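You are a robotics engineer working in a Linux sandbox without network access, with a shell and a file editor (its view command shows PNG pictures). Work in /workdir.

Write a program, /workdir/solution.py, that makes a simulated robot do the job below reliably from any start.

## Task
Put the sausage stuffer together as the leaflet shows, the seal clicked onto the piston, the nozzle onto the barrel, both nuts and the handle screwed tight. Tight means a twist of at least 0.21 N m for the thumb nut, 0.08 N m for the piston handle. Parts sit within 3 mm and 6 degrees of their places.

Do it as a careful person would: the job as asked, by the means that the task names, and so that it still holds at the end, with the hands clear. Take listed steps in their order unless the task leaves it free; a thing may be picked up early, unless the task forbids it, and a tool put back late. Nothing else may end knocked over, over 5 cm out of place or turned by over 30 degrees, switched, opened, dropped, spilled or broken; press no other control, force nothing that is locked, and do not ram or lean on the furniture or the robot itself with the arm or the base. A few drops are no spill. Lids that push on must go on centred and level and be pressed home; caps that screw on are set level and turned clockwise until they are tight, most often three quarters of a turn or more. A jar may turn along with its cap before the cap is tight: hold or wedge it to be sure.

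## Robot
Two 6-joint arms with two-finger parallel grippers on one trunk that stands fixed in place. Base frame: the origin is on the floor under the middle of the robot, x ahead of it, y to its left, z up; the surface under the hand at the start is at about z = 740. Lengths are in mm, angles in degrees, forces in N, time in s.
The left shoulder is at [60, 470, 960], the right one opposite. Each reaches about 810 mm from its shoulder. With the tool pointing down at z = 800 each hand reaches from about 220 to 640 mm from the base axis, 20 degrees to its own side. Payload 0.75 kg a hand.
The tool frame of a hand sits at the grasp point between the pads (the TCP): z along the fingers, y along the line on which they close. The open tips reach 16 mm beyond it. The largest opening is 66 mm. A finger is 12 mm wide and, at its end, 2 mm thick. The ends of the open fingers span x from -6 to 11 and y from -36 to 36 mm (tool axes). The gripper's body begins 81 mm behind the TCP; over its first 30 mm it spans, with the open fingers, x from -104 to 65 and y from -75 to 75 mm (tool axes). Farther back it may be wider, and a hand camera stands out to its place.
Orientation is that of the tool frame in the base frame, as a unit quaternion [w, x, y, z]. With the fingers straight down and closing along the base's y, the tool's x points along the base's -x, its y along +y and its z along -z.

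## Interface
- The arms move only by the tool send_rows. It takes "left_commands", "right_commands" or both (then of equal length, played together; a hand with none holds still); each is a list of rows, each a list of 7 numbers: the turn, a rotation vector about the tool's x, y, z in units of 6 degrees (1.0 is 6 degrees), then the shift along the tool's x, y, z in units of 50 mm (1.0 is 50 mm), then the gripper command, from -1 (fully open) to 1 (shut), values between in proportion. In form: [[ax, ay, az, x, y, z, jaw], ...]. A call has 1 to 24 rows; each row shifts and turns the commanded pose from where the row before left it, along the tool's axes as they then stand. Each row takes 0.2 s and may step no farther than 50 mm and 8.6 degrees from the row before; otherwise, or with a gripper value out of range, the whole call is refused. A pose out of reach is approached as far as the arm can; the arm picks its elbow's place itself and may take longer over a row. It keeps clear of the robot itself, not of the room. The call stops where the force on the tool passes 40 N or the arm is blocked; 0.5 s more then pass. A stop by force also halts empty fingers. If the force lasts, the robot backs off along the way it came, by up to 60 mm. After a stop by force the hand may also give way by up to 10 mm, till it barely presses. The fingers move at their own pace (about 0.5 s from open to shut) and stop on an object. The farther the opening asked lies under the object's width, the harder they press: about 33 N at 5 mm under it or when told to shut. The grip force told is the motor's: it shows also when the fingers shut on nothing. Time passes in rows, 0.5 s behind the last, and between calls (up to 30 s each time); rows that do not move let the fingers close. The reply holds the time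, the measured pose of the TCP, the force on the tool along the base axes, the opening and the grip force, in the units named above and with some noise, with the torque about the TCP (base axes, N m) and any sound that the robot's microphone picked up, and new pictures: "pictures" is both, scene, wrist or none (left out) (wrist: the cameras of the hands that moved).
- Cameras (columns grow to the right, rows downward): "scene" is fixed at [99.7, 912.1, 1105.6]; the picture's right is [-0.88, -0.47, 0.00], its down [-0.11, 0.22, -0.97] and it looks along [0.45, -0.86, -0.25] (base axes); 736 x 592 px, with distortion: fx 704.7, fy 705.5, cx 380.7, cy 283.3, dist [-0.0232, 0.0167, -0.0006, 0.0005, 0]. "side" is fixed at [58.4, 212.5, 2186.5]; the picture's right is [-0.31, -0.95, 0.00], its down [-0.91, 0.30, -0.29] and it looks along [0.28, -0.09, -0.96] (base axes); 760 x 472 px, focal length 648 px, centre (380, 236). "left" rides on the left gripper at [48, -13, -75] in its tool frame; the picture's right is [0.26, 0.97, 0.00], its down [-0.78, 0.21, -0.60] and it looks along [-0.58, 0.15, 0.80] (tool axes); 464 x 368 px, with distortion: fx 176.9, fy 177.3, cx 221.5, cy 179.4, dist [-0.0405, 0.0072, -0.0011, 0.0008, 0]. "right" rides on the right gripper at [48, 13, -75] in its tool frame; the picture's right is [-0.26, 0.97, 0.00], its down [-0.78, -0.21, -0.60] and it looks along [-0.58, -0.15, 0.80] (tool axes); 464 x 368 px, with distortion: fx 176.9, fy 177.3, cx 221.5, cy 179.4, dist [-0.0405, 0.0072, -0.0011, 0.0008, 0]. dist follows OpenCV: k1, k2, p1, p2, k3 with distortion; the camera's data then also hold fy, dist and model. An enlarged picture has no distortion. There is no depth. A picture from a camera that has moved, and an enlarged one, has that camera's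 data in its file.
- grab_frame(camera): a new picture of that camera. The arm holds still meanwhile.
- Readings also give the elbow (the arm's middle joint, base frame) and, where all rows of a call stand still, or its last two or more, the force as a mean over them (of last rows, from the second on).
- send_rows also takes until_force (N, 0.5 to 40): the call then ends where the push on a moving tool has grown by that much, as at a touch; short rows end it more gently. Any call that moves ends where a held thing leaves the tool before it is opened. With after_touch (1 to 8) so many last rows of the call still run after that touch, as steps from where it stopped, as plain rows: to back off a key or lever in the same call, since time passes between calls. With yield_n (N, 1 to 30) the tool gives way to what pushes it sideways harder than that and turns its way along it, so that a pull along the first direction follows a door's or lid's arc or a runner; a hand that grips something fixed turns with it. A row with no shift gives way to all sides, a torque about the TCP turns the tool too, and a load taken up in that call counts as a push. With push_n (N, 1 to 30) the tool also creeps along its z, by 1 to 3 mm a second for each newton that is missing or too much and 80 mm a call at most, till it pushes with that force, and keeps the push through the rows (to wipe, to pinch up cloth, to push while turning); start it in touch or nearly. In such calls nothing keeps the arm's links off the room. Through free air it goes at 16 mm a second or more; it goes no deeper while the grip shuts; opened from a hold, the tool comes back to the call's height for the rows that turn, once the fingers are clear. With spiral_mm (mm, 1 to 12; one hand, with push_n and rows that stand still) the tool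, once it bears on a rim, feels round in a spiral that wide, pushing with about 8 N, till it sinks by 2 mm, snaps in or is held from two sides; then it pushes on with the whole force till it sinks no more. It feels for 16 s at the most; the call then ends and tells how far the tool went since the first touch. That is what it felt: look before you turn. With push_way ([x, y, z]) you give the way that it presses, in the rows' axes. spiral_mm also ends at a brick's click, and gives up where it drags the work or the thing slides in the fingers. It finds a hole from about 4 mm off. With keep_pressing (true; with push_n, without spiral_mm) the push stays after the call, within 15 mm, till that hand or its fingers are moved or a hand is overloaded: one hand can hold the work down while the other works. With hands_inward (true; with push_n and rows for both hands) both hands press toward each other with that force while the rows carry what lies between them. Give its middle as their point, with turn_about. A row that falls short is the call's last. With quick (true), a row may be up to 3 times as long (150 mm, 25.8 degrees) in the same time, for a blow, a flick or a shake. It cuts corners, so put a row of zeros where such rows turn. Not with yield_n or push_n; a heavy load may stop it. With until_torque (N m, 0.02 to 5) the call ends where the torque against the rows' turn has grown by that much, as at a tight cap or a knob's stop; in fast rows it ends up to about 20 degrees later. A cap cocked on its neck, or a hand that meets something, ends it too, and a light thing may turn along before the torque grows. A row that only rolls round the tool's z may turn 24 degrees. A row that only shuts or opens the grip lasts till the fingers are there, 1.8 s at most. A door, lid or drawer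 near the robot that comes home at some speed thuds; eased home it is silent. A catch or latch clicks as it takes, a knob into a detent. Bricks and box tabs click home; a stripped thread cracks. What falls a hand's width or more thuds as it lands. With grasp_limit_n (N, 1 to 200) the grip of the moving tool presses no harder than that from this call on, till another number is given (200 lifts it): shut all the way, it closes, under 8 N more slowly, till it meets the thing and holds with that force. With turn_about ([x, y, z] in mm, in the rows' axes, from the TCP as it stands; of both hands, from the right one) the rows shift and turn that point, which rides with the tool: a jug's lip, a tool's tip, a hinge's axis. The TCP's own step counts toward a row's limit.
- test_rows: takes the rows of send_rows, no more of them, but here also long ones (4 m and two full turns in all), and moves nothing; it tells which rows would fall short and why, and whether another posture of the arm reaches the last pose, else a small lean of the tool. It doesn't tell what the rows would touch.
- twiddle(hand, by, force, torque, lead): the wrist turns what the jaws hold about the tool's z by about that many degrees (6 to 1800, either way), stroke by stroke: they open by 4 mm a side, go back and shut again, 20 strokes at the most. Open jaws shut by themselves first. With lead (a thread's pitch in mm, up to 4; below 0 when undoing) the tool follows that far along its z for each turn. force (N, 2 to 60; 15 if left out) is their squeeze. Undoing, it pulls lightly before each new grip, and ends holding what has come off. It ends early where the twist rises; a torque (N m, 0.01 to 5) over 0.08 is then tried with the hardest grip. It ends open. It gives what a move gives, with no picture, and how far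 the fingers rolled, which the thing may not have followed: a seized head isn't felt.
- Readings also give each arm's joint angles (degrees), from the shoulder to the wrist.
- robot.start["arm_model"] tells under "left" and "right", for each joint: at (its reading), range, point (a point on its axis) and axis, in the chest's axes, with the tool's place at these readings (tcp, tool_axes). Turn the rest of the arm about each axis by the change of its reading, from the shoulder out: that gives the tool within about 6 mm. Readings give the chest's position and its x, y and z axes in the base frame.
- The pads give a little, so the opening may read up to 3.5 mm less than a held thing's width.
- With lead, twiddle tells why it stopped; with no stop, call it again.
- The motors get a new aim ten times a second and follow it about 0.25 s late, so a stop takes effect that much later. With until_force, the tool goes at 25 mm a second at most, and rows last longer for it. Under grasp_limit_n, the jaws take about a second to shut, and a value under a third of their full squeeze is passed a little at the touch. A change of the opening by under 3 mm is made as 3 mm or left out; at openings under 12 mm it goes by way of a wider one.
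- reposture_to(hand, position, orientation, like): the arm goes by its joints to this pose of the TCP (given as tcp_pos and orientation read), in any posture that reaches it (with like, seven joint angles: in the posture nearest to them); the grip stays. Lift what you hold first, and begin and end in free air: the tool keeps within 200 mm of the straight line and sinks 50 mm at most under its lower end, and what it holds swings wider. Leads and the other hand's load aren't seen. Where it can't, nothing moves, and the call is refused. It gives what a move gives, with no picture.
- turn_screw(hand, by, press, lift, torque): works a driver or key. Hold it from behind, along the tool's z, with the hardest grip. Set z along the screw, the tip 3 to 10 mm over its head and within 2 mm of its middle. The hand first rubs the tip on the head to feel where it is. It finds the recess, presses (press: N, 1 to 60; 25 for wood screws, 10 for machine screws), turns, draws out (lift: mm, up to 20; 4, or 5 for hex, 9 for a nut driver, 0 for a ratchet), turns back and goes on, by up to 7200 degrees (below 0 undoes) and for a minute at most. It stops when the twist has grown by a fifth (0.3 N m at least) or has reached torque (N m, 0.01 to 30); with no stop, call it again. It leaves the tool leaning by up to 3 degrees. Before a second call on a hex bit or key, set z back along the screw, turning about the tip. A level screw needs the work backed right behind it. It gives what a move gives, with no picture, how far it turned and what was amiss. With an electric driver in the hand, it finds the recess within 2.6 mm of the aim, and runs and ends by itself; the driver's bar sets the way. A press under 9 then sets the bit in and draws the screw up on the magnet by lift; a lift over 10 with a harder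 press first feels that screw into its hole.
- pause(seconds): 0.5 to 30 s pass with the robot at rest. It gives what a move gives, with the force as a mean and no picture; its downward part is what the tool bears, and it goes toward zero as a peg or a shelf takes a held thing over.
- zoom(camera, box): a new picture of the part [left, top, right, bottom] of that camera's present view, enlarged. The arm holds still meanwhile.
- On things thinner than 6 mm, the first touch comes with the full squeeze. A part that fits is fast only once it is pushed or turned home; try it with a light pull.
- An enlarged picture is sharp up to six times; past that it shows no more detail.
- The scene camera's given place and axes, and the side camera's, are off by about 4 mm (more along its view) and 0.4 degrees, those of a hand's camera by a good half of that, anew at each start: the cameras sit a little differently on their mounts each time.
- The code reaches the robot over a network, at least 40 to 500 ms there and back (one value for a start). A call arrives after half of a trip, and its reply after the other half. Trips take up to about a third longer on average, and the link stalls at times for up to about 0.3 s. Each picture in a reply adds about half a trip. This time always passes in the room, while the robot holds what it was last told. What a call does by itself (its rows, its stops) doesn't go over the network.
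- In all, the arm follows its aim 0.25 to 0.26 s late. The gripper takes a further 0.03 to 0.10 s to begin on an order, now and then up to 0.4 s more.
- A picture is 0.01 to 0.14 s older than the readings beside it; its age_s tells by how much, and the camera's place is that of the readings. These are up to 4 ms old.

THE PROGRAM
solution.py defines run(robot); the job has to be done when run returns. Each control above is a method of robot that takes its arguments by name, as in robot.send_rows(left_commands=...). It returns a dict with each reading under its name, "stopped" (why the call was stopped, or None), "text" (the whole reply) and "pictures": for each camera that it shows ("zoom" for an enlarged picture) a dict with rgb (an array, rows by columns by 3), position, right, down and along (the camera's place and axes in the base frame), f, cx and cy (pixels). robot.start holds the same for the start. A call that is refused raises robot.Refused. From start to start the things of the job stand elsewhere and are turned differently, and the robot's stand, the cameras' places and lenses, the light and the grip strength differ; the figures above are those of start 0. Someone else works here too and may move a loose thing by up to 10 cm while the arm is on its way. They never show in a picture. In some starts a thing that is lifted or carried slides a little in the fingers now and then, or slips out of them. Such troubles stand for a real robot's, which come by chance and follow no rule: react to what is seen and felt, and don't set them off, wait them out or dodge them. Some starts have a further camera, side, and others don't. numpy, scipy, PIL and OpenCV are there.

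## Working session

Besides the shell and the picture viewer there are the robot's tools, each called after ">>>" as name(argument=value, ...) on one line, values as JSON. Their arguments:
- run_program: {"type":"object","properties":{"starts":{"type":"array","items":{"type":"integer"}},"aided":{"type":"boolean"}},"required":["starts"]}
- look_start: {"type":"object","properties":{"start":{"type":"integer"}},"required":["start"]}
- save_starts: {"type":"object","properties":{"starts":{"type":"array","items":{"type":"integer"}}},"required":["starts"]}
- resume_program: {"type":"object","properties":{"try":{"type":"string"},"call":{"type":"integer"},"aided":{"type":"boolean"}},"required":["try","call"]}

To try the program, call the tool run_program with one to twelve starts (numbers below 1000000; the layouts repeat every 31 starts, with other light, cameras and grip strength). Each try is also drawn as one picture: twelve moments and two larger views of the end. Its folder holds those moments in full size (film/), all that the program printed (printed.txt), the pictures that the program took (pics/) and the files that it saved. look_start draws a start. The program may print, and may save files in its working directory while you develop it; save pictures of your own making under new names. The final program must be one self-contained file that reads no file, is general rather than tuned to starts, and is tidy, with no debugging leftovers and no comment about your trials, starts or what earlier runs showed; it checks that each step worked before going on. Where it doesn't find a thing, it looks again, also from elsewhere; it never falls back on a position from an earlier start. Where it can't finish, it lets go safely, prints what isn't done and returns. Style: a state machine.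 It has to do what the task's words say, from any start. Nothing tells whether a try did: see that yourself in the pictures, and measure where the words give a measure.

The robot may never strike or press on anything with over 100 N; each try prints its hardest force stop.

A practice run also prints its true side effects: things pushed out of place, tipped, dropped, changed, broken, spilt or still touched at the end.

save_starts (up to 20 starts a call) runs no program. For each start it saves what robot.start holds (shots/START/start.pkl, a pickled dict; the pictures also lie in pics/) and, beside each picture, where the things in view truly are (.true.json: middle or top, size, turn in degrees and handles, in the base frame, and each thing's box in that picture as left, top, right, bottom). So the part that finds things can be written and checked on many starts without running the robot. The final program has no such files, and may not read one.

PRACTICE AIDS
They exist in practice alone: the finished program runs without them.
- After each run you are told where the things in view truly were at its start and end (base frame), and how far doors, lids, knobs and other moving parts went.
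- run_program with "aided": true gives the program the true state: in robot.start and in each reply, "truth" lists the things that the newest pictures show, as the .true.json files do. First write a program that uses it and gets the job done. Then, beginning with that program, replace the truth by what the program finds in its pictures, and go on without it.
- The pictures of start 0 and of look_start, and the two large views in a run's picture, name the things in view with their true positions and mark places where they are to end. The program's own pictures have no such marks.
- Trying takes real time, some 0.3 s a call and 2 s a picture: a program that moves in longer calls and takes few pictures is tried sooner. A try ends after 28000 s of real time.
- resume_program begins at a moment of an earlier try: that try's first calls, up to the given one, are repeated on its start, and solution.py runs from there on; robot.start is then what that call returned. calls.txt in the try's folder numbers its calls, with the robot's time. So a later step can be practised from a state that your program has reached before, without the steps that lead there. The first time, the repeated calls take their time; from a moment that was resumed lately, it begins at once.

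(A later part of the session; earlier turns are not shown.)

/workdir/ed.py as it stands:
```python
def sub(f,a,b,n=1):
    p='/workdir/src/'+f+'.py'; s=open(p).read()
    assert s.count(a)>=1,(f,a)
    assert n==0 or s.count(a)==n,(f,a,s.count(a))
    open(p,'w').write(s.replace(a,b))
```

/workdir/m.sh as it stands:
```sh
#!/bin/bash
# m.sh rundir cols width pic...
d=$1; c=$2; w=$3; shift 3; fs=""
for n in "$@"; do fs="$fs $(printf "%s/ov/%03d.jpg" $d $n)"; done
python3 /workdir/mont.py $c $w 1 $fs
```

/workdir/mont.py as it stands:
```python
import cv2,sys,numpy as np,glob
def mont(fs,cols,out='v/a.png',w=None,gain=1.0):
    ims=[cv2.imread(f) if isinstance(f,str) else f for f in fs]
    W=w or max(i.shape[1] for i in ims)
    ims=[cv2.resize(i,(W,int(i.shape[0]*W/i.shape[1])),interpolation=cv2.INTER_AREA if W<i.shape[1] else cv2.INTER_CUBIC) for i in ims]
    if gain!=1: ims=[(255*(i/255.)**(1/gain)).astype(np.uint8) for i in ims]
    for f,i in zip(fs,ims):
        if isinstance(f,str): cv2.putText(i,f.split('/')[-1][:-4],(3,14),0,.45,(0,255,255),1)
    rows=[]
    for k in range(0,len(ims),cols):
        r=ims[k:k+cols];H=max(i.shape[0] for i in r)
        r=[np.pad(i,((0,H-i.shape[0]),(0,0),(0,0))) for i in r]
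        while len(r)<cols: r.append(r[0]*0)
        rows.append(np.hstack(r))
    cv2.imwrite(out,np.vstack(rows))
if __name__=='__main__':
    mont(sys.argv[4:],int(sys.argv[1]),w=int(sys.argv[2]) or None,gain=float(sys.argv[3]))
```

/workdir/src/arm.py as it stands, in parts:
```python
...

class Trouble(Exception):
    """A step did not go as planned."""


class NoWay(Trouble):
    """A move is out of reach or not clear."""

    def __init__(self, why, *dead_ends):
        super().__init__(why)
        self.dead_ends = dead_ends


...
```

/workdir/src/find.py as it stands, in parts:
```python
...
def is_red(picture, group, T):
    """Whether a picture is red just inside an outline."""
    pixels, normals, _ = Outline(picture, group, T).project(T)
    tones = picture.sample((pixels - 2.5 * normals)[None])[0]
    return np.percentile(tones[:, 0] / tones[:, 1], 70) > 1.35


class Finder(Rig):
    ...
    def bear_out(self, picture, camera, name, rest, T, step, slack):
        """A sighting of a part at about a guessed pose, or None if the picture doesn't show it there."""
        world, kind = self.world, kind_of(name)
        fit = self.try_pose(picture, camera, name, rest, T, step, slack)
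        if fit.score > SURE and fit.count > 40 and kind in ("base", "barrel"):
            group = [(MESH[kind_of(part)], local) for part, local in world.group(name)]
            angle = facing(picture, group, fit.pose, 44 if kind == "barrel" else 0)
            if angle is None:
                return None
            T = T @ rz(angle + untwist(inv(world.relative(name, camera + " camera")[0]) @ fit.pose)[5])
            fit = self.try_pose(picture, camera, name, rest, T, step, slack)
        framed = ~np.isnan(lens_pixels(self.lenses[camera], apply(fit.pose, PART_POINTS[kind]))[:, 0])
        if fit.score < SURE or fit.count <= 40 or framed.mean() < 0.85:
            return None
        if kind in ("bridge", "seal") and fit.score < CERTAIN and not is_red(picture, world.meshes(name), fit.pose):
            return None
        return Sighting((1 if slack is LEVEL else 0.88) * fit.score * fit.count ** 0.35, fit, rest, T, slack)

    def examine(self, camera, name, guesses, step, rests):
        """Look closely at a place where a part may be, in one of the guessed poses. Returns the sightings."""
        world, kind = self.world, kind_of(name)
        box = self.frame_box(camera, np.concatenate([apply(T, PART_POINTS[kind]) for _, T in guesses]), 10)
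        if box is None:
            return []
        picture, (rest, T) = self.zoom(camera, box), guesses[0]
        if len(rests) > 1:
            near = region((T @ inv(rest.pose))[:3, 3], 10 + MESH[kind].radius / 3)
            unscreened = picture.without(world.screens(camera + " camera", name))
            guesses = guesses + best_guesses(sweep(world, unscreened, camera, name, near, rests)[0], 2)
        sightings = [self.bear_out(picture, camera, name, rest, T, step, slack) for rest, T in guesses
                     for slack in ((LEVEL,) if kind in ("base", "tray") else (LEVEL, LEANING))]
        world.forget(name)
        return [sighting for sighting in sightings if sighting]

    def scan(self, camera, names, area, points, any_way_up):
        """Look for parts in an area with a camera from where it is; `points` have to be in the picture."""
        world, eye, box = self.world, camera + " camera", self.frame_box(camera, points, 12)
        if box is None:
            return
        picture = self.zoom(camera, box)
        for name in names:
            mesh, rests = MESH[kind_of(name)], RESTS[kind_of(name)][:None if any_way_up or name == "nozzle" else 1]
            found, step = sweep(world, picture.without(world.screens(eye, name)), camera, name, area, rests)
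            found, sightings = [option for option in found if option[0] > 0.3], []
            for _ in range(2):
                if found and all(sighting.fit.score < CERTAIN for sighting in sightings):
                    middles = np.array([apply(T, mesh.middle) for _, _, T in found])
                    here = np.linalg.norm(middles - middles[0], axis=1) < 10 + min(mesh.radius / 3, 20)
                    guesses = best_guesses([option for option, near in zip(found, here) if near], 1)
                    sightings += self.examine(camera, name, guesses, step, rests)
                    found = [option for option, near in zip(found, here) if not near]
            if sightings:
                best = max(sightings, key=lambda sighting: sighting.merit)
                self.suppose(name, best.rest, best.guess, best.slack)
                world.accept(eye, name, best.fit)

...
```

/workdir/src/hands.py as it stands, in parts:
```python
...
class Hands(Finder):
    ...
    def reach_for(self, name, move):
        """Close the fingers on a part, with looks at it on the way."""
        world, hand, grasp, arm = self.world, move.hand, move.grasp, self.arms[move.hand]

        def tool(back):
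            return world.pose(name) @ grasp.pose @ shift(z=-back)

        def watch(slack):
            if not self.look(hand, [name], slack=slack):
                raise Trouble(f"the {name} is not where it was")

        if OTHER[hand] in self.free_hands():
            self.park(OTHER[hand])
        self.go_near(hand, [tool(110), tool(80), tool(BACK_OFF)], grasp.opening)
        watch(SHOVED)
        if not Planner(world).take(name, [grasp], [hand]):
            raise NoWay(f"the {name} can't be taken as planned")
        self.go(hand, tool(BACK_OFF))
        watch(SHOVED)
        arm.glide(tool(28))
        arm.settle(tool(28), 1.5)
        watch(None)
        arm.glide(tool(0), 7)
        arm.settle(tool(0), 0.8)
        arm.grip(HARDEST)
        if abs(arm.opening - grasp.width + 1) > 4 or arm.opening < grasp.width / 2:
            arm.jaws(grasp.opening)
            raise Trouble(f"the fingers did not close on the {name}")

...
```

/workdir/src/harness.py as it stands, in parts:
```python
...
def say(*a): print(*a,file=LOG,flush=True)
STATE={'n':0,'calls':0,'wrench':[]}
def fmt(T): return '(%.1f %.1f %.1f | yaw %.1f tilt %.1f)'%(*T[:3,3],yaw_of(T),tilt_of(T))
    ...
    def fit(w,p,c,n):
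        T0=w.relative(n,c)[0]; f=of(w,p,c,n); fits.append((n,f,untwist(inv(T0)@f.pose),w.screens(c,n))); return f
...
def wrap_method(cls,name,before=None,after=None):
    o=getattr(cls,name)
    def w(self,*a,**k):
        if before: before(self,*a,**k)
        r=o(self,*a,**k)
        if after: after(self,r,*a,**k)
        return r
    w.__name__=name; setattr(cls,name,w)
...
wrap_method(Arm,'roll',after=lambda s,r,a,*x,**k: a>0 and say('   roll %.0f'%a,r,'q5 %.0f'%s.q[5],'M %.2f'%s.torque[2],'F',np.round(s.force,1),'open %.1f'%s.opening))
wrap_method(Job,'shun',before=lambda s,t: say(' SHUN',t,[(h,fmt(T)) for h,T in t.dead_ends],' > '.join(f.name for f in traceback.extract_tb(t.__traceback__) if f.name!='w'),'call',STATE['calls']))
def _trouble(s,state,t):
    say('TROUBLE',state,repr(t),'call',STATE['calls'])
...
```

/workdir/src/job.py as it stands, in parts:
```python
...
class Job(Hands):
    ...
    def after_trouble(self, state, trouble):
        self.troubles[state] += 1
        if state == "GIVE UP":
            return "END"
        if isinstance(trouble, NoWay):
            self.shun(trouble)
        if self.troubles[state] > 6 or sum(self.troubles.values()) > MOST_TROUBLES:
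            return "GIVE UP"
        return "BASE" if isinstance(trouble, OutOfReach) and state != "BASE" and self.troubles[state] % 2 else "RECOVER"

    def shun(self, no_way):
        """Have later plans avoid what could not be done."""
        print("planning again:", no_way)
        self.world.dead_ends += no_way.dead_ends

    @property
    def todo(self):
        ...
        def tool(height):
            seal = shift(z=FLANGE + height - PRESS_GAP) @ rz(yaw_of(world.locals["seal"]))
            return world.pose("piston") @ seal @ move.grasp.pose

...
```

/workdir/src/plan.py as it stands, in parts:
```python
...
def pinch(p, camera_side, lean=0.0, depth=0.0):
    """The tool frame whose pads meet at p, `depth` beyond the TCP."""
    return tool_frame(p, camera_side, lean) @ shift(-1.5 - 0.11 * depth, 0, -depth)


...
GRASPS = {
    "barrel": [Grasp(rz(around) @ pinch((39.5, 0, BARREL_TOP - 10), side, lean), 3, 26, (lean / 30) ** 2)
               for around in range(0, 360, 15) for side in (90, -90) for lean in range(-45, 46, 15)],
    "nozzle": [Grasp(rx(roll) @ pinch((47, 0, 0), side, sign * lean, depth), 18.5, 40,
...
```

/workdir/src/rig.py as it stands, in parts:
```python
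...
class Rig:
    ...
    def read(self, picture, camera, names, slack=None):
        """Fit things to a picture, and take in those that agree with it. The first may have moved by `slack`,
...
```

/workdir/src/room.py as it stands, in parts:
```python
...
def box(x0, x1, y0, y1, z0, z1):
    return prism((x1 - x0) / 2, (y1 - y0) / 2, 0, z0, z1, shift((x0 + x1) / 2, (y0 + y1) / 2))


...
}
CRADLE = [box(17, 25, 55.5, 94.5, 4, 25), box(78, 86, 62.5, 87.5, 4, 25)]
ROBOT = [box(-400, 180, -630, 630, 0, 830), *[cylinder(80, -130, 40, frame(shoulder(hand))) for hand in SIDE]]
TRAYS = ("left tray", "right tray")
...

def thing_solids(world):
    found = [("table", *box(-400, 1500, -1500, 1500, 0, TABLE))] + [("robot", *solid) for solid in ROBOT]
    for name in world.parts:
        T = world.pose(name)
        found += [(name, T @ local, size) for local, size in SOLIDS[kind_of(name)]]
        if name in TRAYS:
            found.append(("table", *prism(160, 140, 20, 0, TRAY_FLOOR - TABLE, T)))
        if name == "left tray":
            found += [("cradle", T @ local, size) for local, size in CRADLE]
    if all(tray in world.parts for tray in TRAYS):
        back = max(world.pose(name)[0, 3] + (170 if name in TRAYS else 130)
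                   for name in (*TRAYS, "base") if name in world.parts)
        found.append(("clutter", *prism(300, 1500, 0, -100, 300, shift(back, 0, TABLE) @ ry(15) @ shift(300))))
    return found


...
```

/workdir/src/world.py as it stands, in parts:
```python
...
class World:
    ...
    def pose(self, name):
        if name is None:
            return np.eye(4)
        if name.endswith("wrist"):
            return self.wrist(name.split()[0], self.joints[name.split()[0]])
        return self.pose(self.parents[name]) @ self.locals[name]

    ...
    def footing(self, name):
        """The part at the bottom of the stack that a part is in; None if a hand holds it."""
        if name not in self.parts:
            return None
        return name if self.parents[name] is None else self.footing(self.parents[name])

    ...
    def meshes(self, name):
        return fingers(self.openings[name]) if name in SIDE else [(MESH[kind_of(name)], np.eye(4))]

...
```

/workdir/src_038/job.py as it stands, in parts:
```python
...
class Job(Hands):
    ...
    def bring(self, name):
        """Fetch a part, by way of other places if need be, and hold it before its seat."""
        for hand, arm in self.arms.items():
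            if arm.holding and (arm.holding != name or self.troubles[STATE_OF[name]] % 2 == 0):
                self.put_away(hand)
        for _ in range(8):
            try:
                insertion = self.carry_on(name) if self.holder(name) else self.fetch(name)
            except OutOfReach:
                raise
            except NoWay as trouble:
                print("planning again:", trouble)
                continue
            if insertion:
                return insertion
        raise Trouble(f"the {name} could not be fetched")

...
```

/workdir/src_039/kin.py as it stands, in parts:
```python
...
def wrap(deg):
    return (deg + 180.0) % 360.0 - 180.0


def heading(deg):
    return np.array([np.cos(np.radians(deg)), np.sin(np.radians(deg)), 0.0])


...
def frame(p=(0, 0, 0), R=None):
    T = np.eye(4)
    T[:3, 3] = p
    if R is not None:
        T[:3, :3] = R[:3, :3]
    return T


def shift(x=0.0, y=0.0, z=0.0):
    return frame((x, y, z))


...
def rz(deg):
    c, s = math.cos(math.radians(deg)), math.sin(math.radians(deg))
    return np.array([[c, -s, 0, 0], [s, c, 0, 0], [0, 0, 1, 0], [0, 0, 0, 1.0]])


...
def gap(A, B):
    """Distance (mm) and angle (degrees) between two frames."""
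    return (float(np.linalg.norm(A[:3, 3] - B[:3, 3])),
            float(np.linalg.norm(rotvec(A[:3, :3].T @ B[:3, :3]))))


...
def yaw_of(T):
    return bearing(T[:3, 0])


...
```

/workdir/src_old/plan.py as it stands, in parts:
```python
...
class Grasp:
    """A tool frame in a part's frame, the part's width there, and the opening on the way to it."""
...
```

```bash
cd /workdir && ./m.sh runs/040_start20 3 600 83 84 85; grep -h 'try .* lean' runs/040_*/log.txt | awk '{print $5,$6,$7,$8,$9,$10,$11,$12,$13,$14,$15,$16,$17,$18,$19,$20,$21}' | grep 'score 0.[789]\|score 1' | head -70
```

```text
barrel tilt0 lean f=701 score 0.91 n521 s1.0 (507.9 463.5 746.5 | yaw -68.2 tilt 0.9) 
barrel tilt0 lean f=701 score 0.88 n643 s1.1 (507.9 463.5 746.5 | yaw 178.6 tilt 0.9) 
nozzle tilt6 lean f=1058 score 1.06 n219 s2.7 (419.7 328.5 765.0 | yaw 178.7 tilt 3.1) 
nozzle tilt0 lean f=1058 score 1.07 n220 s1.6 (419.7 328.8 765.5 | yaw 178.7 tilt 1.7) 
nozzle tilt6 lean f=1058 score 1.08 n219 s2.6 (419.7 328.3 764.8 | yaw 178.7 tilt 3.3) 
nozzle tilt0 lean f=1058 score 1.07 n220 s0.9 (419.7 328.6 765.3 | yaw 178.7 tilt 3.0) 
first nut tilt0 lean f=1028 score 1.02 n109 s1.2 (383.3 484.1 745.0 | yaw -1.0 tilt 0.4)
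piston tilt0 lean f=806 score 0.94 n494 s0.4 (431.5 -387.9 745.6 | yaw 2.0 tilt 0.8) 
bridge tilt0 lean f=583 score 1.04 n266 s0.7 (356.1 -305.2 742.6 | yaw -3.6 tilt 1.6) 
seal tilt0 lean f=1055 score 0.99 n540 s1.1 (458.8 -215.3 742.9 | yaw -0.5 tilt 0.9) 
handle tilt0 lean f=1054 score 1.00 n250 s0.6 (266.2 -195.1 742.7 | yaw 34.5 tilt 0.1) 
second nut tilt0 lean f=1044 score 1.01 n89 s0.6 (292.1 -326.3 744.1 | yaw 41.2 tilt 0.5)
barrel tilt0 lean f=694 score 0.87 n510 s0.8 (468.9 464.0 745.6 | yaw -30.6 tilt 0.5) 
barrel tilt0 lean f=694 score 0.87 n620 s0.9 (468.8 464.0 745.6 | yaw -177.4 tilt 0.5) 
nozzle tilt0 lean f=1058 score 0.91 n216 s1.4 (384.9 327.1 764.5 | yaw -178.7 tilt 3.7) 
nozzle tilt6 lean f=1058 score 0.81 n215 s2.2 (384.8 324.5 760.1 | yaw -178.7 tilt 8.0) 
nozzle tilt0 lean f=1058 score 0.90 n216 s0.8 (384.9 326.9 764.3 | yaw -178.7 tilt 2.6) 
nozzle tilt6 lean f=1058 score 0.75 n211 s1.4 (384.6 320.2 754.4 | yaw -178.8 tilt 2.3) 
first nut tilt0 lean f=1034 score 0.89 n97 s1.2 (266.8 404.5 742.2 | yaw 0.9 tilt 0.5)
bridge tilt0 lean f=618 score 1.03 n223 s1.2 (378.3 -267.8 741.3 | yaw -4.2 tilt 0.9) 
seal tilt0 lean f=1043 score 0.93 n473 s0.9 (470.4 -238.8 743.1 | yaw -1.0 tilt 0.3) 
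second nut tilt0 lean f=1048 score 1.00 n110 s0.8 (304.9 -345.0 744.1 | yaw -4.2 tilt 0.4)
handle tilt0 lean f=977 score 0.79 n287 s0.9 (245.5 -309.4 743.7 | yaw 89.9 tilt 0.2) 
barrel tilt0 lean f=824 score 0.92 n395 s0.6 (471.1 441.2 742.1 | yaw 62.8 tilt 0.2) 
nozzle tilt0 lean f=1058 score 1.15 n229 s0.7 (363.8 318.3 765.7 | yaw 171.5 tilt 0.5) 
nozzle tilt6 lean f=1058 score 1.13 n192 s2.5 (363.8 318.4 765.3 | yaw 171.5 tilt 3.7) 
nozzle tilt0 lean f=1058 score 1.15 n230 s1.0 (363.8 318.3 765.7 | yaw 171.5 tilt 0.7) 
nozzle tilt6 lean f=1058 score 1.13 n191 s2.8 (363.8 318.4 765.2 | yaw 171.5 tilt 3.5) 
barrel tilt0 lean f=784 score 0.86 n513 s0.6 (476.9 436.8 744.5 | yaw -0.7 tilt 0.7) 
barrel tilt0 lean f=784 score 0.81 n639 s0.6 (476.9 436.9 744.6 | yaw 171.6 tilt 0.7) 
piston tilt0 lean f=487 score 0.80 n417 s0.8 (452.0 -318.8 746.8 | yaw 5.7 tilt 0.4) 
bridge tilt0 lean f=606 score 1.05 n222 s0.7 (371.9 -274.5 741.9 | yaw 0.6 tilt 1.5) 
seal tilt0 lean f=1057 score 0.99 n441 s0.4 (456.3 -196.1 743.4 | yaw 0.8 tilt 0.4) 
handle tilt0 lean f=936 score 0.73 n201 s0.7 (272.3 -270.6 744.5 | yaw 94.0 tilt 0.3) 
second nut tilt0 lean f=1046 score 1.06 n111 s1.1 (313.6 -183.7 743.7 | yaw 28.9 tilt 0.3)
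barrel tilt0 lean f=576 score 0.83 n369 s0.6 (525.6 290.2 743.3 | yaw -30.2 tilt 0.2) 
barrel tilt0 lean f=576 score 0.77 n467 s0.6 (525.1 290.8 743.5 | yaw -172.5 tilt 0.4) 
nozzle tilt0 lean f=1060 score 0.89 n213 s0.9 (458.2 142.8 763.2 | yaw -173.0 tilt 1.8) 
nozzle tilt6 lean f=1060 score 0.77 n204 s2.3 (459.7 127.8 750.5 | yaw -172.9 tilt 3.3) 
nozzle tilt0 lean f=1060 score 0.83 n214 s2.0 (458.6 145.0 765.0 | yaw -171.0 tilt 2.4) 
nozzle tilt6 lean f=1060 score 0.86 n211 s2.9 (458.5 139.5 760.0 | yaw -173.0 tilt 7.6) 
first nut tilt0 lean f=1037 score 0.96 n123 s2.7 (390.3 244.3 743.0 | yaw -33.4 tilt 0.3)
piston tilt0 lean f=635 score 0.73 n481 s1.1 (513.5 -437.6 744.9 | yaw 13.4 tilt 0.2) 
bridge tilt0 lean f=752 score 0.96 n351 s1.2 (427.5 -412.9 741.1 | yaw -0.5 tilt 0.8) 
seal tilt0 lean f=1062 score 0.95 n465 s1.1 (517.0 -324.4 743.1 | yaw 1.5 tilt 0.3) 
handle tilt0 lean f=915 score 0.80 n245 s0.4 (308.9 -250.1 740.2 | yaw 144.3 tilt 0.5) 
second nut tilt0 lean f=1002 score 0.79 n104 s1.4 (297.0 -526.9 744.5 | yaw -5.7 tilt 0.7)
barrel tilt0 lean f=838 score 0.72 n403 s0.8 (536.5 376.4 741.8 | yaw -6.5 tilt 0.5) 
nozzle tilt6 lean f=867 score 1.15 n144 s2.2 (449.3 240.1 764.4 | yaw -178.9 tilt 5.2) 
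nozzle tilt0 lean f=867 score 1.16 n150 s1.1 (449.0 240.0 763.9 | yaw -179.2 tilt 5.5) 
nozzle tilt6 lean f=867 score 1.15 n144 s3.7 (449.2 240.1 764.6 | yaw -179.0 tilt 6.9) 
nozzle tilt0 lean f=867 score 1.16 n150 s1.0 (449.0 240.0 763.9 | yaw -179.2 tilt 5.5) 
first nut tilt0 lean f=1049 score 1.03 n99 s1.4 (395.7 386.8 742.1 | yaw -7.1 tilt 0.7)
piston tilt0 lean f=651 score 0.78 n433 s1.5 (518.1 -403.8 745.5 | yaw 2.9 tilt 0.6) 
bridge tilt0 lean f=808 score 0.97 n276 s0.6 (414.1 -353.5 742.0 | yaw 3.7 tilt 0.9) 
seal tilt0 lean f=1042 score 0.94 n461 s0.8 (497.6 -291.8 744.0 | yaw 1.1 tilt 0.1) 
handle tilt0 lean f=1052 score 0.78 n295 s1.3 (355.6 -328.7 744.6 | yaw 92.1 tilt 0.3) 
second nut tilt0 lean f=1029 score 0.86 n102 s2.8 (296.9 -427.1 743.3 | yaw -15.4 tilt 0.5)
barrel tilt0 lean f=806 score 0.89 n395 s0.5 (492.7 448.6 742.1 | yaw 87.4 tilt 0.6) 
barrel tilt0 lean f=806 score 0.82 n484 s0.4 (492.3 447.7 742.5 | yaw 166.3 tilt 0.6) 
first nut tilt0 lean f=1052 score 0.91 n99 s1.5 (469.1 351.6 743.0 | yaw 45.5 tilt 0.5)
nozzle tilt0 lean f=1044 score 0.97 n174 s0.8 (376.3 341.1 765.0 | yaw 166.6 tilt 1.7) 
nozzle tilt6 lean f=1044 score 0.96 n174 s1.8 (376.1 340.7 764.4 | yaw 166.5 tilt 2.0) 
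nozzle tilt0 lean f=1044 score 0.93 n175 s1.0 (376.4 340.7 764.5 | yaw 166.0 tilt 0.8) 
nozzle tilt0 lean f=1044 score 0.94 n175 s0.9 (376.4 340.8 764.6 | yaw 166.2 tilt 2.0) 
nozzle tilt6 lean f=1044 score 0.97 n174 s2.2 (376.1 340.7 764.4 | yaw 166.5 tilt 2.1) 
piston tilt0 lean f=639 score 1.01 n378 s1.9 (483.2 -351.1 745.6 | yaw -30.0 tilt 0.1) 
bridge tilt0 lean f=1008 score 0.77 n309 s4.9 (579.7 -259.6 745.8 | yaw 10.1 tilt 30.7) 
seal tilt0 lean f=1060 score 1.02 n407 s0.9 (482.4 -203.6 742.1 | yaw -0.4 tilt 0.0) 
handle tilt0 lean f=1035 score 0.94 n279 s0.6 (318.6 -347.5 742.7 | yaw 59.6 tilt 0.1) 
```

View /workdir/v/a.png

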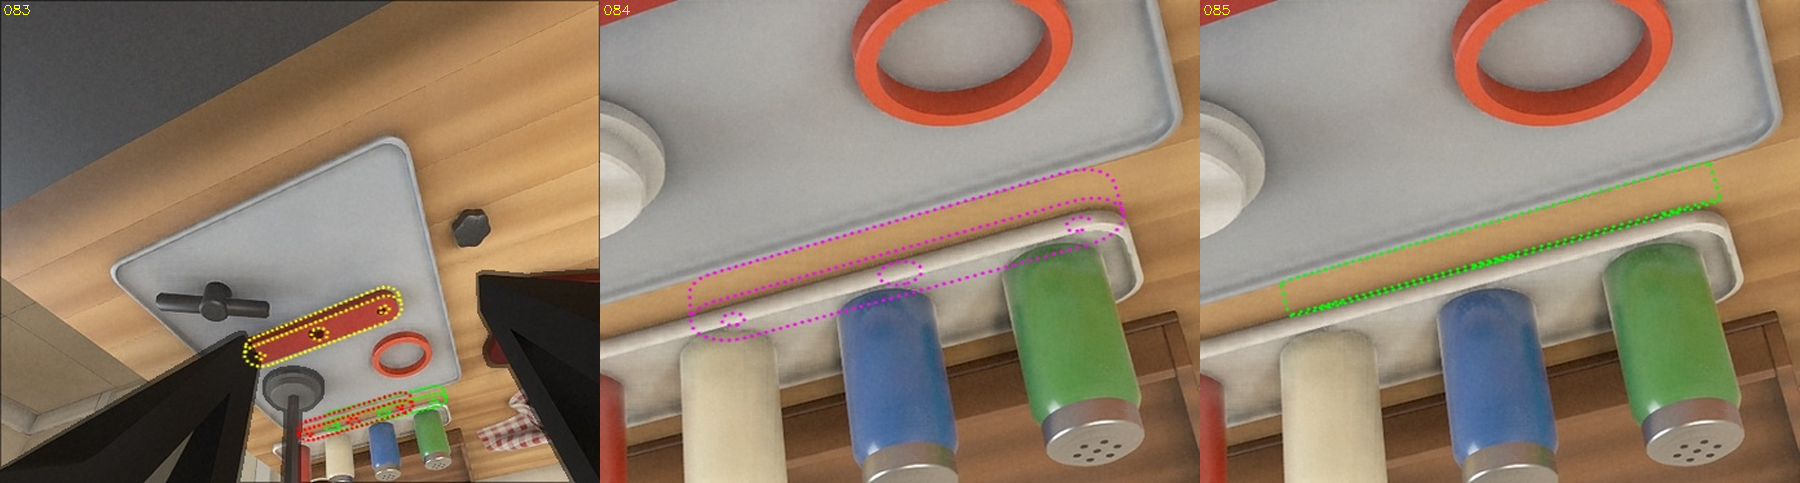

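```bash
cd /workdir && cp -r src src_040 && cat > e1.py <<'E'
from ed import sub
sub('arm','''class Trouble(Exception):
    """A step did not go as planned."""


class NoWay(Trouble):
    """A move is out of reach or not clear."""

    def __init__(self, why, *dead_ends):
        super().__init__(why)
        self.dead_ends = dead_ends
''','''class Trouble(Exception):
    """A step did not go as planned. `dead_ends` are the hands and poses that had best not be tried again."""

    def __init__(self, why, *dead_ends):
        super().__init__(why)
        self.dead_ends = dead_ends


class NoWay(Trouble):
    """A move is out of reach or not clear."""
''')
sub('job','''        if isinstance(trouble, NoWay):
            self.shun(trouble)
''','''        self.world.dead_ends += getattr(trouble, "dead_ends", ())
''')
sub('job','''    def shun(self, no_way):
        """Have later plans avoid what could not be done."""
        print("planning again:", no_way)
        self.world.dead_ends += no_way.dead_ends

''','')
sub('job','''                self.shun(trouble)
                continue
''','''                print("planning again:", trouble)
                self.world.dead_ends += trouble.dead_ends
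                continue
''')
sub('hands','''raise Trouble(f"the fingers did not close on the {name}")''','''raise Trouble(f"the fingers did not close on the {name}", (hand, tool(0)))''')
sub('plan','''[Grasp(rz(around) @ pinch((39.5, 0, BARREL_TOP - 10), side, lean), 3, 26, (lean / 30) ** 2)
               for around''','''[Grasp(rz(around) @ pinch((39.5, 0, BARREL_TOP - 10), side, lean), 3 + (lean / 24) ** 2, 26, (lean / 30) ** 2)
               for around''')
sub('find','''        if fit.score < SURE or fit.count <= 40 or framed.mean() < 0.85:
            return None
        if kind in ("bridge", "seal") and fit.score < CERTAIN and not is_red(picture, world.meshes(name), fit.pose):
''','''        if fit.score < SURE or fit.count <= 40 or fit.surprise > 4.5 or framed.mean() < 0.85:
            return None
        if kind in ("bridge", "seal") and fit.score < 0.9 and not is_red(picture, world.meshes(name), fit.pose):
''')
sub('find','''        sightings = [self.bear_out(picture, camera, name, rest, T, step, slack) for rest, T in guesses
''','''        if kind == "tray":
            guesses = guesses + [(rest, frame(step * heading(angle)) @ T) for angle in range(0, 360, 90)]
        sightings = [self.bear_out(picture, camera, name, rest, T, step, slack) for rest, T in guesses
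''')
sub('find','''            found, sightings = [option for option in found if option[0] > 0.3], []
            for _ in range(2):
                if found and all(sighting.fit.score < CERTAIN for sighting in sightings):
''','''            found, sightings = [option for option in found if option[0] > 0.3], []
            rival = 0.9 * found[0][0] if found else 0
            for _ in range(2):
                if found and (found[0][0] > rival or all(sighting.fit.score < CERTAIN for sighting in sightings)):
''')
sub('room','''CRADLE = [box(17, 25, 55.5, 94.5, 4, 25), box(78, 86, 62.5, 87.5, 4, 25)]
''','''# The two rests on the left tray that the nozzle lies on at first, in the nozzle's frame, and that frame in the tray's.
CRADLE, CRADLED = [box(9, 17, -19.5, 19.5, -20, 1), box(70, 78, -12.5, 12.5, -20, 1)], shift(8, 75, 24)
''')
sub('room','''def thing_solids(world):
''','''def cradle_pose(world):
    """Where the cradle is. While the nozzle lies in it, that tells it better than the tray does."""
    T = world.pose("left tray") @ CRADLED
    if world.footing("nozzle") == "nozzle":
        nozzle = world.pose("nozzle")
        if gap(nozzle, T)[0] < 40 and nozzle[2, 3] > T[2, 3] - 3 and abs(wrap(yaw_of(nozzle) - yaw_of(T))) < 12:
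            return shift(*nozzle[:2, 3], T[2, 3]) @ rz(yaw_of(nozzle))
    return T


def thing_solids(world):
''')
sub('room','''[("cradle", T @ local, size) for local, size in CRADLE]''','''[("cradle", cradle_pose(world) @ local, size) for local, size in CRADLE]''')
sub('harness','''wrap_method(Job,'shun',before=lambda s,t: say(' SHUN',t,[(h,fmt(T)) for h,T in t.dead_ends],' > '.join(f.name for f in traceback.extract_tb(t.__traceback__) if f.name!='w'),'call',STATE['calls']))
''','''def _print(*a):
    builtins.print(*a)
    if a and a[0]=='planning again:':
        t=a[1]; say(' SHUN',t,[(h,fmt(T)) for h,T in t.dead_ends],' > '.join(f.name for f in traceback.extract_tb(t.__traceback__) if f.name!='w'),'call',STATE['calls'])
J.print=_print
''')
E
python3 e1.py; cat src/kin.py src/shapes.py src/route.py; cat solution.py rep.sh
```

```text
import copy
import math
from collections import Counter, namedtuple

import numpy as np
import cv2
from scipy.spatial.transform import Rotation

# ---------------------------------------------------------------- geometry

UP = np.array([0.0, 0.0, 1.0])


def unit(v):
    v = np.asarray(v, float)
    return v / np.linalg.norm(v, axis=-1, keepdims=True)


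def cross(a, b):
    return a[..., [1, 2, 0]] * b[..., [2, 0, 1]] - a[..., [2, 0, 1]] * b[..., [1, 2, 0]]


def wrap(deg):
    return (deg + 180.0) % 360.0 - 180.0


def heading(deg):
    return np.array([np.cos(np.radians(deg)), np.sin(np.radians(deg)), 0.0])


def bearing(v):
    return float(np.degrees(np.arctan2(v[1], v[0])))


def turn(rotvec):
    """Rotation matrix of a rotation vector in degrees."""
    return cv2.Rodrigues(np.radians(np.asarray(rotvec, float)))[0]


def rotvec(R):
    v = np.array([R[2, 1] - R[1, 2], R[0, 2] - R[2, 0], R[1, 0] - R[0, 1]]) / 2
    sine, cosine = np.linalg.norm(v), (np.trace(R[:3, :3]) - 1) / 2
    if cosine < -0.99:
        return Rotation.from_matrix(R[:3, :3]).as_rotvec(degrees=True)
    return v * np.degrees(np.arctan2(sine, cosine) / max(sine, 1e-12))


def frame(p=(0, 0, 0), R=None):
    T = np.eye(4)
    T[:3, 3] = p
    if R is not None:
        T[:3, :3] = R[:3, :3]
    return T


def shift(x=0.0, y=0.0, z=0.0):
    return frame((x, y, z))


def rx(deg):
    c, s = math.cos(math.radians(deg)), math.sin(math.radians(deg))
    return np.array([[1, 0, 0, 0], [0, c, -s, 0], [0, s, c, 0], [0, 0, 0, 1.0]])


def ry(deg):
    c, s = math.cos(math.radians(deg)), math.sin(math.radians(deg))
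    return np.array([[c, 0, s, 0], [0, 1, 0, 0], [-s, 0, c, 0], [0, 0, 0, 1.0]])


def rz(deg):
    c, s = math.cos(math.radians(deg)), math.sin(math.radians(deg))
    return np.array([[c, -s, 0, 0], [s, c, 0, 0], [0, 0, 1, 0], [0, 0, 0, 1.0]])


def inv(T):
    return frame(-T[:3, :3].T @ T[:3, 3], T[:3, :3].T)


def apply(T, points):
    return np.asarray(points, float) @ T[:3, :3].T + T[:3, 3]


def blend(A, B, s):
    R = A[:3, :3] @ turn(s * rotvec(A[:3, :3].T @ B[:3, :3]))
    return frame((1 - s) * A[:3, 3] + s * B[:3, 3], R)


def gap(A, B):
    """Distance (mm) and angle (degrees) between two frames."""
    return (float(np.linalg.norm(A[:3, 3] - B[:3, 3])),
            float(np.linalg.norm(rotvec(A[:3, :3].T @ B[:3, :3]))))


def twist(d):
    """Frame of a small shift (mm) and turn (degrees)."""
    return frame(d[:3], turn(d[3:]))


def untwist(T):
    return np.r_[T[:3, 3], rotvec(T)]


def carry(L):
    """Matrix that takes a small twist of a frame to that of the frame L fixed in it."""
    Rt, A = L[:3, :3].T, np.zeros((6, 6))
    A[:3, :3] = A[3:, 3:] = Rt
    A[:3, 3:] = Rt @ np.radians(cross(np.eye(3), L[:3, 3])).T
    return A


def about(point, R):
    """The rotation R about a point."""
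    return frame(point) @ frame(R=R) @ frame(-np.asarray(point, float))


def swing(a, b):
    """The smallest rotation that takes the direction a to b."""
    axis = cross(unit(a), unit(b))
    sine = np.linalg.norm(axis)
    return turn(axis / max(sine, 1e-9) * np.degrees(np.arctan2(sine, unit(a) @ unit(b))))


def yaw_of(T):
    return bearing(T[:3, 0])


def tilt_of(T):
    return float(np.degrees(np.arccos(np.clip(T[2, 2], -1, 1))))


# -------------------------------------------------------------- kinematics

SIDE = {"left": 1.0, "right": -1.0}
OTHER = {"left": "right", "right": "left"}
UPPER_ARM = np.array([59.55, 0.0, 300.0])
FOREARM = 300.0
WRIST_TO_TCP = 199.7
JOINT_LOW = np.array([-175.0, -104.0, 2.0, -175.0, -105.0, -175.0])
JOINT_HIGH = np.array([175.0, 70.0, 178.0, 175.0, 126.0, 175.0])


def shoulder(hand):
    return np.array([60.0, 470.0 * SIDE[hand], 960.0])


def chain(hand, q):
    """Tool frame, and a point and the axis of every joint, at the angles q."""
    s = -SIDE[hand]
    waist = frame(shoulder(hand)) @ rz(s * q[0])
    elbow = waist @ ry(q[1]) @ frame(UPPER_ARM) @ ry(q[2] - 90)
    wrist = elbow @ shift(FOREARM) @ rx(s * q[3]) @ ry(q[4])
    tool = wrist @ rx(s * q[5]) @ shift(WRIST_TO_TCP) @ ry(90)
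    points = [waist[:3, 3]] * 2 + [elbow[:3, 3]] + [wrist[:3, 3]] * 3
    axes = [s * UP, waist[:3, 1], waist[:3, 1], s * elbow[:3, 0], wrist[:3, 1], s * wrist[:3, 0]]
    return tool, np.array(points), np.array(axes)


def forward(hand, q):
    return chain(hand, q)[0]


def jacobian(hand, q, point=None):
    """Shift (mm) of a point on the tool, and its turn (degrees), per degree of each joint."""
    tool, points, axes = chain(hand, q)
    point = tool[:3, 3] if point is None else point
    return np.vstack([np.radians(cross(axes, point - points)).T, axes.T])


def inverses(hand, T):
    """Elbow-up joint angles for an array of tool frames; not a number where out of reach."""
    w = T[..., :3, 3] - WRIST_TO_TCP * T[..., :3, 2] - shoulder(hand)
    a, d = np.linalg.norm(UPPER_ARM), np.linalg.norm(w, axis=-1)
    d = np.where((d > 60) & (d < a + FOREARM - 0.5), d, np.nan)
    crank = math.atan2(UPPER_ARM[0], UPPER_ARM[2])
    waist = np.arctan2(w[..., 1], w[..., 0])
    upper = np.arccos(w[..., 2] / d) - np.arccos((a * a + d * d - FOREARM ** 2) / (2 * a * d)) - crank
    elbow = np.arccos((d * d - a * a - FOREARM ** 2) / (2 * a * FOREARM)) + crank
    x, y, z = T[..., 0, :3], T[..., 1, :3], T[..., 2, :3]
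    c, s, dip = np.cos(waist)[..., None], np.sin(waist)[..., None], (upper + elbow)[..., None]
    outward, across = c * x + s * y, c * y - s * x
    along, normal = np.sin(dip) * outward + np.cos(dip) * z, np.sin(dip) * z - np.cos(dip) * outward
    roll, pitch = np.arctan2(across[..., 2], -normal[..., 2]), np.arccos(np.clip(along[..., 2], -1, 1))
    spin, sign = np.arctan2(along[..., 1], -along[..., 0]), -SIDE[hand]
    return np.degrees(np.stack([sign * waist, upper, elbow, sign * roll, pitch, sign * spin], -1))


def inverse(hand, T, near=None):
    """The joint angles for a tool frame (nearest to `near`), or None if it is out of reach."""
    q = inverses(hand, T)
    if np.isnan(q).any():
        return None
    if near is None:
        return q
    return min((q, flipped(q)), key=lambda c: abs(c[3] - near[3]) + abs(c[4] - near[4]))


def flipped(q):
    """The other wrist posture with the same tool frame."""
    return np.array([*q[:3], wrap(q[3] + 180), -q[4], wrap(q[5] + 180)])


def tool_frame(p, camera_side, lean=0.0):
    """Tool at p, fingers down, its x (the camera's side) towards the bearing `camera_side`.
    With `lean` the gripper's body leans over to the camera's side (below 0: away from it)."""
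    return frame(p) @ rz(camera_side) @ ry(lean) @ rx(180)
from kin import *

# ------------------------------------------------------------------ shapes

RED, BLACK, WHITE, STEEL, HIDDEN = range(5)


def revolve(profile, n=48, T=np.eye(4)):
    """Rings of a body of revolution about z; the profile (r, z) runs up its outside."""
    a = np.linspace(0, 2 * np.pi, n, endpoint=False)
    return np.array([apply(T, np.c_[r * np.cos(a), r * np.sin(a), np.full(n, z)]) for r, z in profile])


def extrude(levels, T=np.eye(4)):
    """Rings of a capped solid from (outline, z) pairs, lowest first; outlines run anticlockwise."""
    rings = [np.c_[np.asarray(o, float), np.full(len(o), z)] for o, z in levels]
    caps = [np.tile(r.mean(0), (len(r), 1)) for r in (rings[0], rings[-1])]
    return apply(T, np.array([caps[0], *rings, caps[1]]))


def oblong(hx, hy, r, n=7):
    points = []
    for k, (sx, sy) in enumerate(((1, 1), (-1, 1), (-1, -1), (1, -1))):
        a = np.radians(90 * k + np.linspace(0, 90, n))
        points += list(np.c_[sx * (hx - r) + r * np.cos(a), sy * (hy - r) + r * np.sin(a)])
    return np.array(points)


def rectangle(x0, x1, y0, y1):
    return [(x1, y0), (x1, y1), (x0, y1), (x0, y0)]


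def block(x0, x1, y0, y1, z0, z1, T=np.eye(4)):
    return extrude([(rectangle(x0, x1, y0, y1), z) for z in (z0, z1)], T)


class Mesh:
    """A solid made of lofted rings, with the edges that can show in a picture."""

    def __init__(self, *lofts):
        triangles, edges, colours, surface = [], [], [], []
        for rings, colour in lofts:
            a, d = rings[:-1], rings[1:]
            b, c = np.roll(a, -1, 1), np.roll(d, -1, 1)
            normal = np.cross(c - a, d - b)
            normal /= np.linalg.norm(normal, axis=-1, keepdims=True) + 1e-12
            for corners in ((a, b, c), (a, c, d)):
                triangles.append(np.stack(corners, 2).reshape(-1, 3, 3))
                colours.append(np.full(len(triangles[-1]), colour))
            closed = np.allclose(rings[0], rings[-1])
            rim = np.stack([a, b, normal, np.roll(normal, 1, 0)], 2)[0 if closed else 1:]
            seam = np.stack([a, d, normal, np.roll(normal, 1, 1)], 2)
            if colour != HIDDEN:
                for group in (rim, seam):
                    edges.append(group.reshape(-1, 4, 3))
                    surface.append(np.full(len(edges[-1]), colour))
        triangles, colours = np.concatenate(triangles), np.concatenate(colours)
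        normal = np.cross(triangles[:, 1] - triangles[:, 0], triangles[:, 2] - triangles[:, 0])
        keep = np.linalg.norm(normal, axis=1) > 1e-6
        self.triangles, self.normals, self.colours = triangles[keep], normal[keep], colours[keep]
        edges = np.concatenate(edges) if edges else np.zeros((0, 4, 3))
        surface = np.concatenate(surface) if surface else np.zeros(0, int)
        bend = np.einsum("ij,ij->i", edges[:, 2], edges[:, 3])
        keep = ((np.linalg.norm(edges[:, 1] - edges[:, 0], axis=1) > 1e-6) & (bend < 0.99999)
                & (np.linalg.norm(edges[:, 2:], axis=2).min(1) > 0.5))
        self.edges, self.edge_colours, self.sharp = edges[keep], surface[keep], bend[keep] < 0.8
        corners = self.triangles.reshape(-1, 3)
        self.low, self.high = corners.min(0), corners.max(0)
        self.middle = (self.low + self.high) / 2
        self.radius = float(np.linalg.norm(corners - self.middle, axis=1).max())

    def outline(self, eye, spacing):
        """Points on the creases and contours seen from `eye`, `spacing` (an angle) apart:
        their places, tangents, outward directions, colours and whether they are contours."""
        a, b, n1, n2 = self.edges.transpose(1, 0, 2)
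        view = eye - (a + b) / 2
        front1, front2 = np.einsum("ij,ij->i", n1, view) > 0, np.einsum("ij,ij->i", n2, view) > 0
        contour = front1 != front2
        shown = np.flatnonzero(contour | (self.sharp & front1))
        view = view[shown]
        span = np.linalg.norm(np.cross((b - a)[shown], view), axis=1) / np.einsum("ij,ij->i", view, view)
        span = np.minimum(span, 2.0)
        end = np.cumsum(span)
        at = np.arange(spacing / 2, end[-1] if len(end) else 0, spacing)
        k = np.searchsorted(end, at)
        i = shown[k]
        points = b[i] + (a[i] - b[i]) * ((end[k] - at) / span[k])[:, None]
        return points, unit(b[i] - a[i]), unit(n1[i] + n2[i] + 1e-9), self.edge_colours[i], contour[i]

    def hides(self, eye, points):
        """Which of the points lie behind this solid for the eye."""
        rays = points - eye
        along = np.clip((rays @ (self.middle - eye)) / np.einsum("ij,ij->i", rays, rays), 0, 1)
        near = np.flatnonzero(np.linalg.norm(eye + along[:, None] * rays - self.middle, axis=1) < self.radius)
        hidden = np.zeros(len(points), bool)
        corners = self.triangles - eye
        corners = corners[np.einsum("ij,ij->i", self.normals, corners[:, 0]) < -1e-6]
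        if len(near) and len(corners):
            M = np.linalg.inv(corners.transpose(0, 2, 1)).astype(np.float32)
            r = rays[near].T.astype(np.float32)
            u, v, w = M[:, 0] @ r, M[:, 1] @ r, M[:, 2] @ r
            hidden[near] = ((np.minimum(np.minimum(u, v), w) >= 0) & (u + v + w > 1)).any(0)
        return hidden
from room import *

# ------------------------------------------------------ postures and routes

WORKING_LOW = np.array([-75, -75, 27, -120, 16, -158])
WORKING_HIGH = np.array([125, 66, 160, 120, 118, 158])


def strain(q):
    """A cost that grows as postures near the limits within which the arm works well, and is endless beyond."""
    _, _, elbow, roll, pitch, spin = np.moveaxis(q, -1, 0)
    over = np.array([(50 - elbow) / 12, (elbow - 135) / 20, (abs(roll) - 60) / 40, (40 - pitch) / 14,
                     (pitch - 100) / 10, (abs(spin) - 70) / 60])
    return np.where(((q > WORKING_LOW) & (q < WORKING_HIGH)).all(-1), (np.maximum(over, 0) ** 2).sum(0), np.inf)


def lifted(hand, q, rise):
    """The posture with the tool that much higher, drawn in towards the shoulder as far as needed."""
    T = forward(hand, q)
    inward = heading(bearing(shoulder(hand) - T[:3, 3]))
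    for back in range(0, 260, 20):
        high = inverse(hand, frame(rise * UP + back * inward) @ T, q)
        if high is not None and high[2] > min(q[2], 35) - 1:
            return high if high[4] < JOINT_HIGH[4] - 4 and abs(high - q)[3:].max() < 120 else None
    return None


def between(hand, a, b):
    """Postures from a to b, some 25 mm apart, with the tool's tilt changing evenly."""
    A, B = forward(hand, a), forward(hand, b)
    count = int(max(abs(b - a) / [3, 3, 4, 6, 6, 7])) + 1
    path = []
    for s in np.arange(1, count + 1) / count:
        q = a + s * (b - a)
        T = forward(hand, q)
        up = T[:3, :3] @ ((1 - s) * A[2, :3] + s * B[2, :3])
        level = inverse(hand, about(apply(T, (0, 0, -WRIST_TO_TCP)), swing(up, UP)) @ T, q)
        path.append((q, level))
    steps = np.diff([a] + [q if level is None else level for q, level in path], axis=0)
    even = abs(steps).max() < 14 and all(level is not None and 12 < level[4] < 122 and abs(level).max() < 170
                                         for _, level in path)
    return [level if even else q for q, level in path]


def route(room, start, goal, opening, load=()):
    """A joint path that keeps clear of everything, or None."""
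    hand, known = room.hand, {}

    def clearance(q):
        key = tuple(q.round(2))
        if key not in known:
            known[key] = room.clearance(q, opening, load)
        return known[key]

    def free(path):
        """Near a tight start or goal less room will do."""
        for q in sorted(path, key=lambda q: hash(q[1])):
            T = forward(hand, q)
            if clearance(q) < min(margin, *[spare - 2.5 + max(0.15 * (gap(T, end)[0] - alongside), -1)
                                            for end, spare in ends]):
                return False
        return True

    def paced(path):
        """The path with shorter steps where it is tight."""
        return [a + (b - a) * share for a, b in zip([start, *path], path)
                for share in ((0.5, 1) if min(clearance(a), clearance(b)) < 15 else (1,))]

    ends = [(forward(hand, q), clearance(q)) for q in (start, goal)]
    for margin, alongside, patience in ((28, 0, 25), (12, 0, 90), (10, 100, 90)):
        firsts, lasts = [(0, start)], [(0, goal)]
        for rise in (40, 90, 150, 220, 300):
            for found, q in ((firsts, start), (lasts, goal)):
                high = lifted(hand, q, rise)
                if high is not None and free(between(hand, q, high)):
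                    found.append((rise, high))
        options = [(up + down, [a, b]) for up, a in firsts for down, b in lasts]
        for share in (0.5, 0.0, 1.0):
            for fold in (85, 105):
                via = start + share * (goal - start)
                via[1:5] = 65 - fold, fold, 0, 100
                options += [(cost + 600, [a, via, b]) for cost, (a, b) in options[:len(firsts) * len(lasts)]]
        for _, vias in sorted(options, key=lambda option: option[0])[:patience]:
            stops = [start, *vias, goal]
            legs = [between(hand, a, b) for a, b in zip(stops, stops[1:]) if a is not b]
            if all(free(leg) for leg in legs):
                return paced([q for leg in legs for q in leg])
    return None


def viewpoints(hand, target, ranges, slants):
    """Tool frames from which the hand's camera sees a point; `slants` pairs its elevation with the tool's lean."""
    home, found = bearing(shoulder(hand) - target), []
    for distance in ranges:
        for side in home + np.arange(-100, 101, 25):
            for height, lean in slants:
                T = tool_frame((0, 0, 0), side - 10 * SIDE[hand], lean)
                eye = apply(frame(target) @ rz(side) @ ry(-height), (distance, 0, 0))
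                found.append(frame(eye - (T @ CAMERA_MOUNT[hand])[:3, 3]) @ T)
    found = np.array(found)
    return found[(strain(inverses(hand, found)) < 3) & (found[:, 0, 3] > 170)]
import sys; sys.path.insert(0,'/workdir/src')
from harness import *
def run(robot):
    plan_drops(robot,2); job=Job(robot); drive(job,most=6)
#!/bin/bash
# rep.sh NNN : short report of a batch
for d in runs/$1_start*; do echo "== $d $(grep ^DROPS $d/log.txt | sed 's/\.\([0-9][0-9]\)[0-9]*/.\1/g')"; grep "^TROUBLE\|^ SHUN\|^END\|DROPPING\|RECOVERED\|MADE WAY\|Traceback\|Error" $d/log.txt | cut -c1-${2:-170}; done
```

```bash
cd /workdir && cat > build.py <<'E'
import re,sys
order='kin shapes parts see world room route plan drag arm rig find hands fitting job'.split()
HEAD='''"""Puts the sausage stuffer together.

The parts are found and followed by fitting their outlines to enlarged pictures. A Kalman filter holds
their poses together with the errors of both arms. The state machine `Job`, at the end of the file, goes
through the leaflet's steps, checks each one, and after any trouble looks again and goes on from there.
"""
'''
out=HEAD
for m in order:
    s=open(f'/workdir/src/{m}.py').read()
    s=re.sub(r'^from \w+ import \*\n\n','',s)
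    out+=('' if m=='kin' else '\n\n')+s.strip('\n')+'\n'
open(sys.argv[1] if len(sys.argv)>1 else '/workdir/final.py','w').write(out)
print(len(out.splitlines()),'lines; longest',max(map(len,out.splitlines())))
E
python3 build.py && python3 -c "import final" && python3 -m pyflakes final.py 2>&1 | head; python3 - <<'E'
import sys; sys.path.insert(0,'/workdir/src')
from harness import *
print('ok')
E
rm -f log.txt
```

```text
2933 lines; longest 128
python3.13: No module named pyflakes
ok
```

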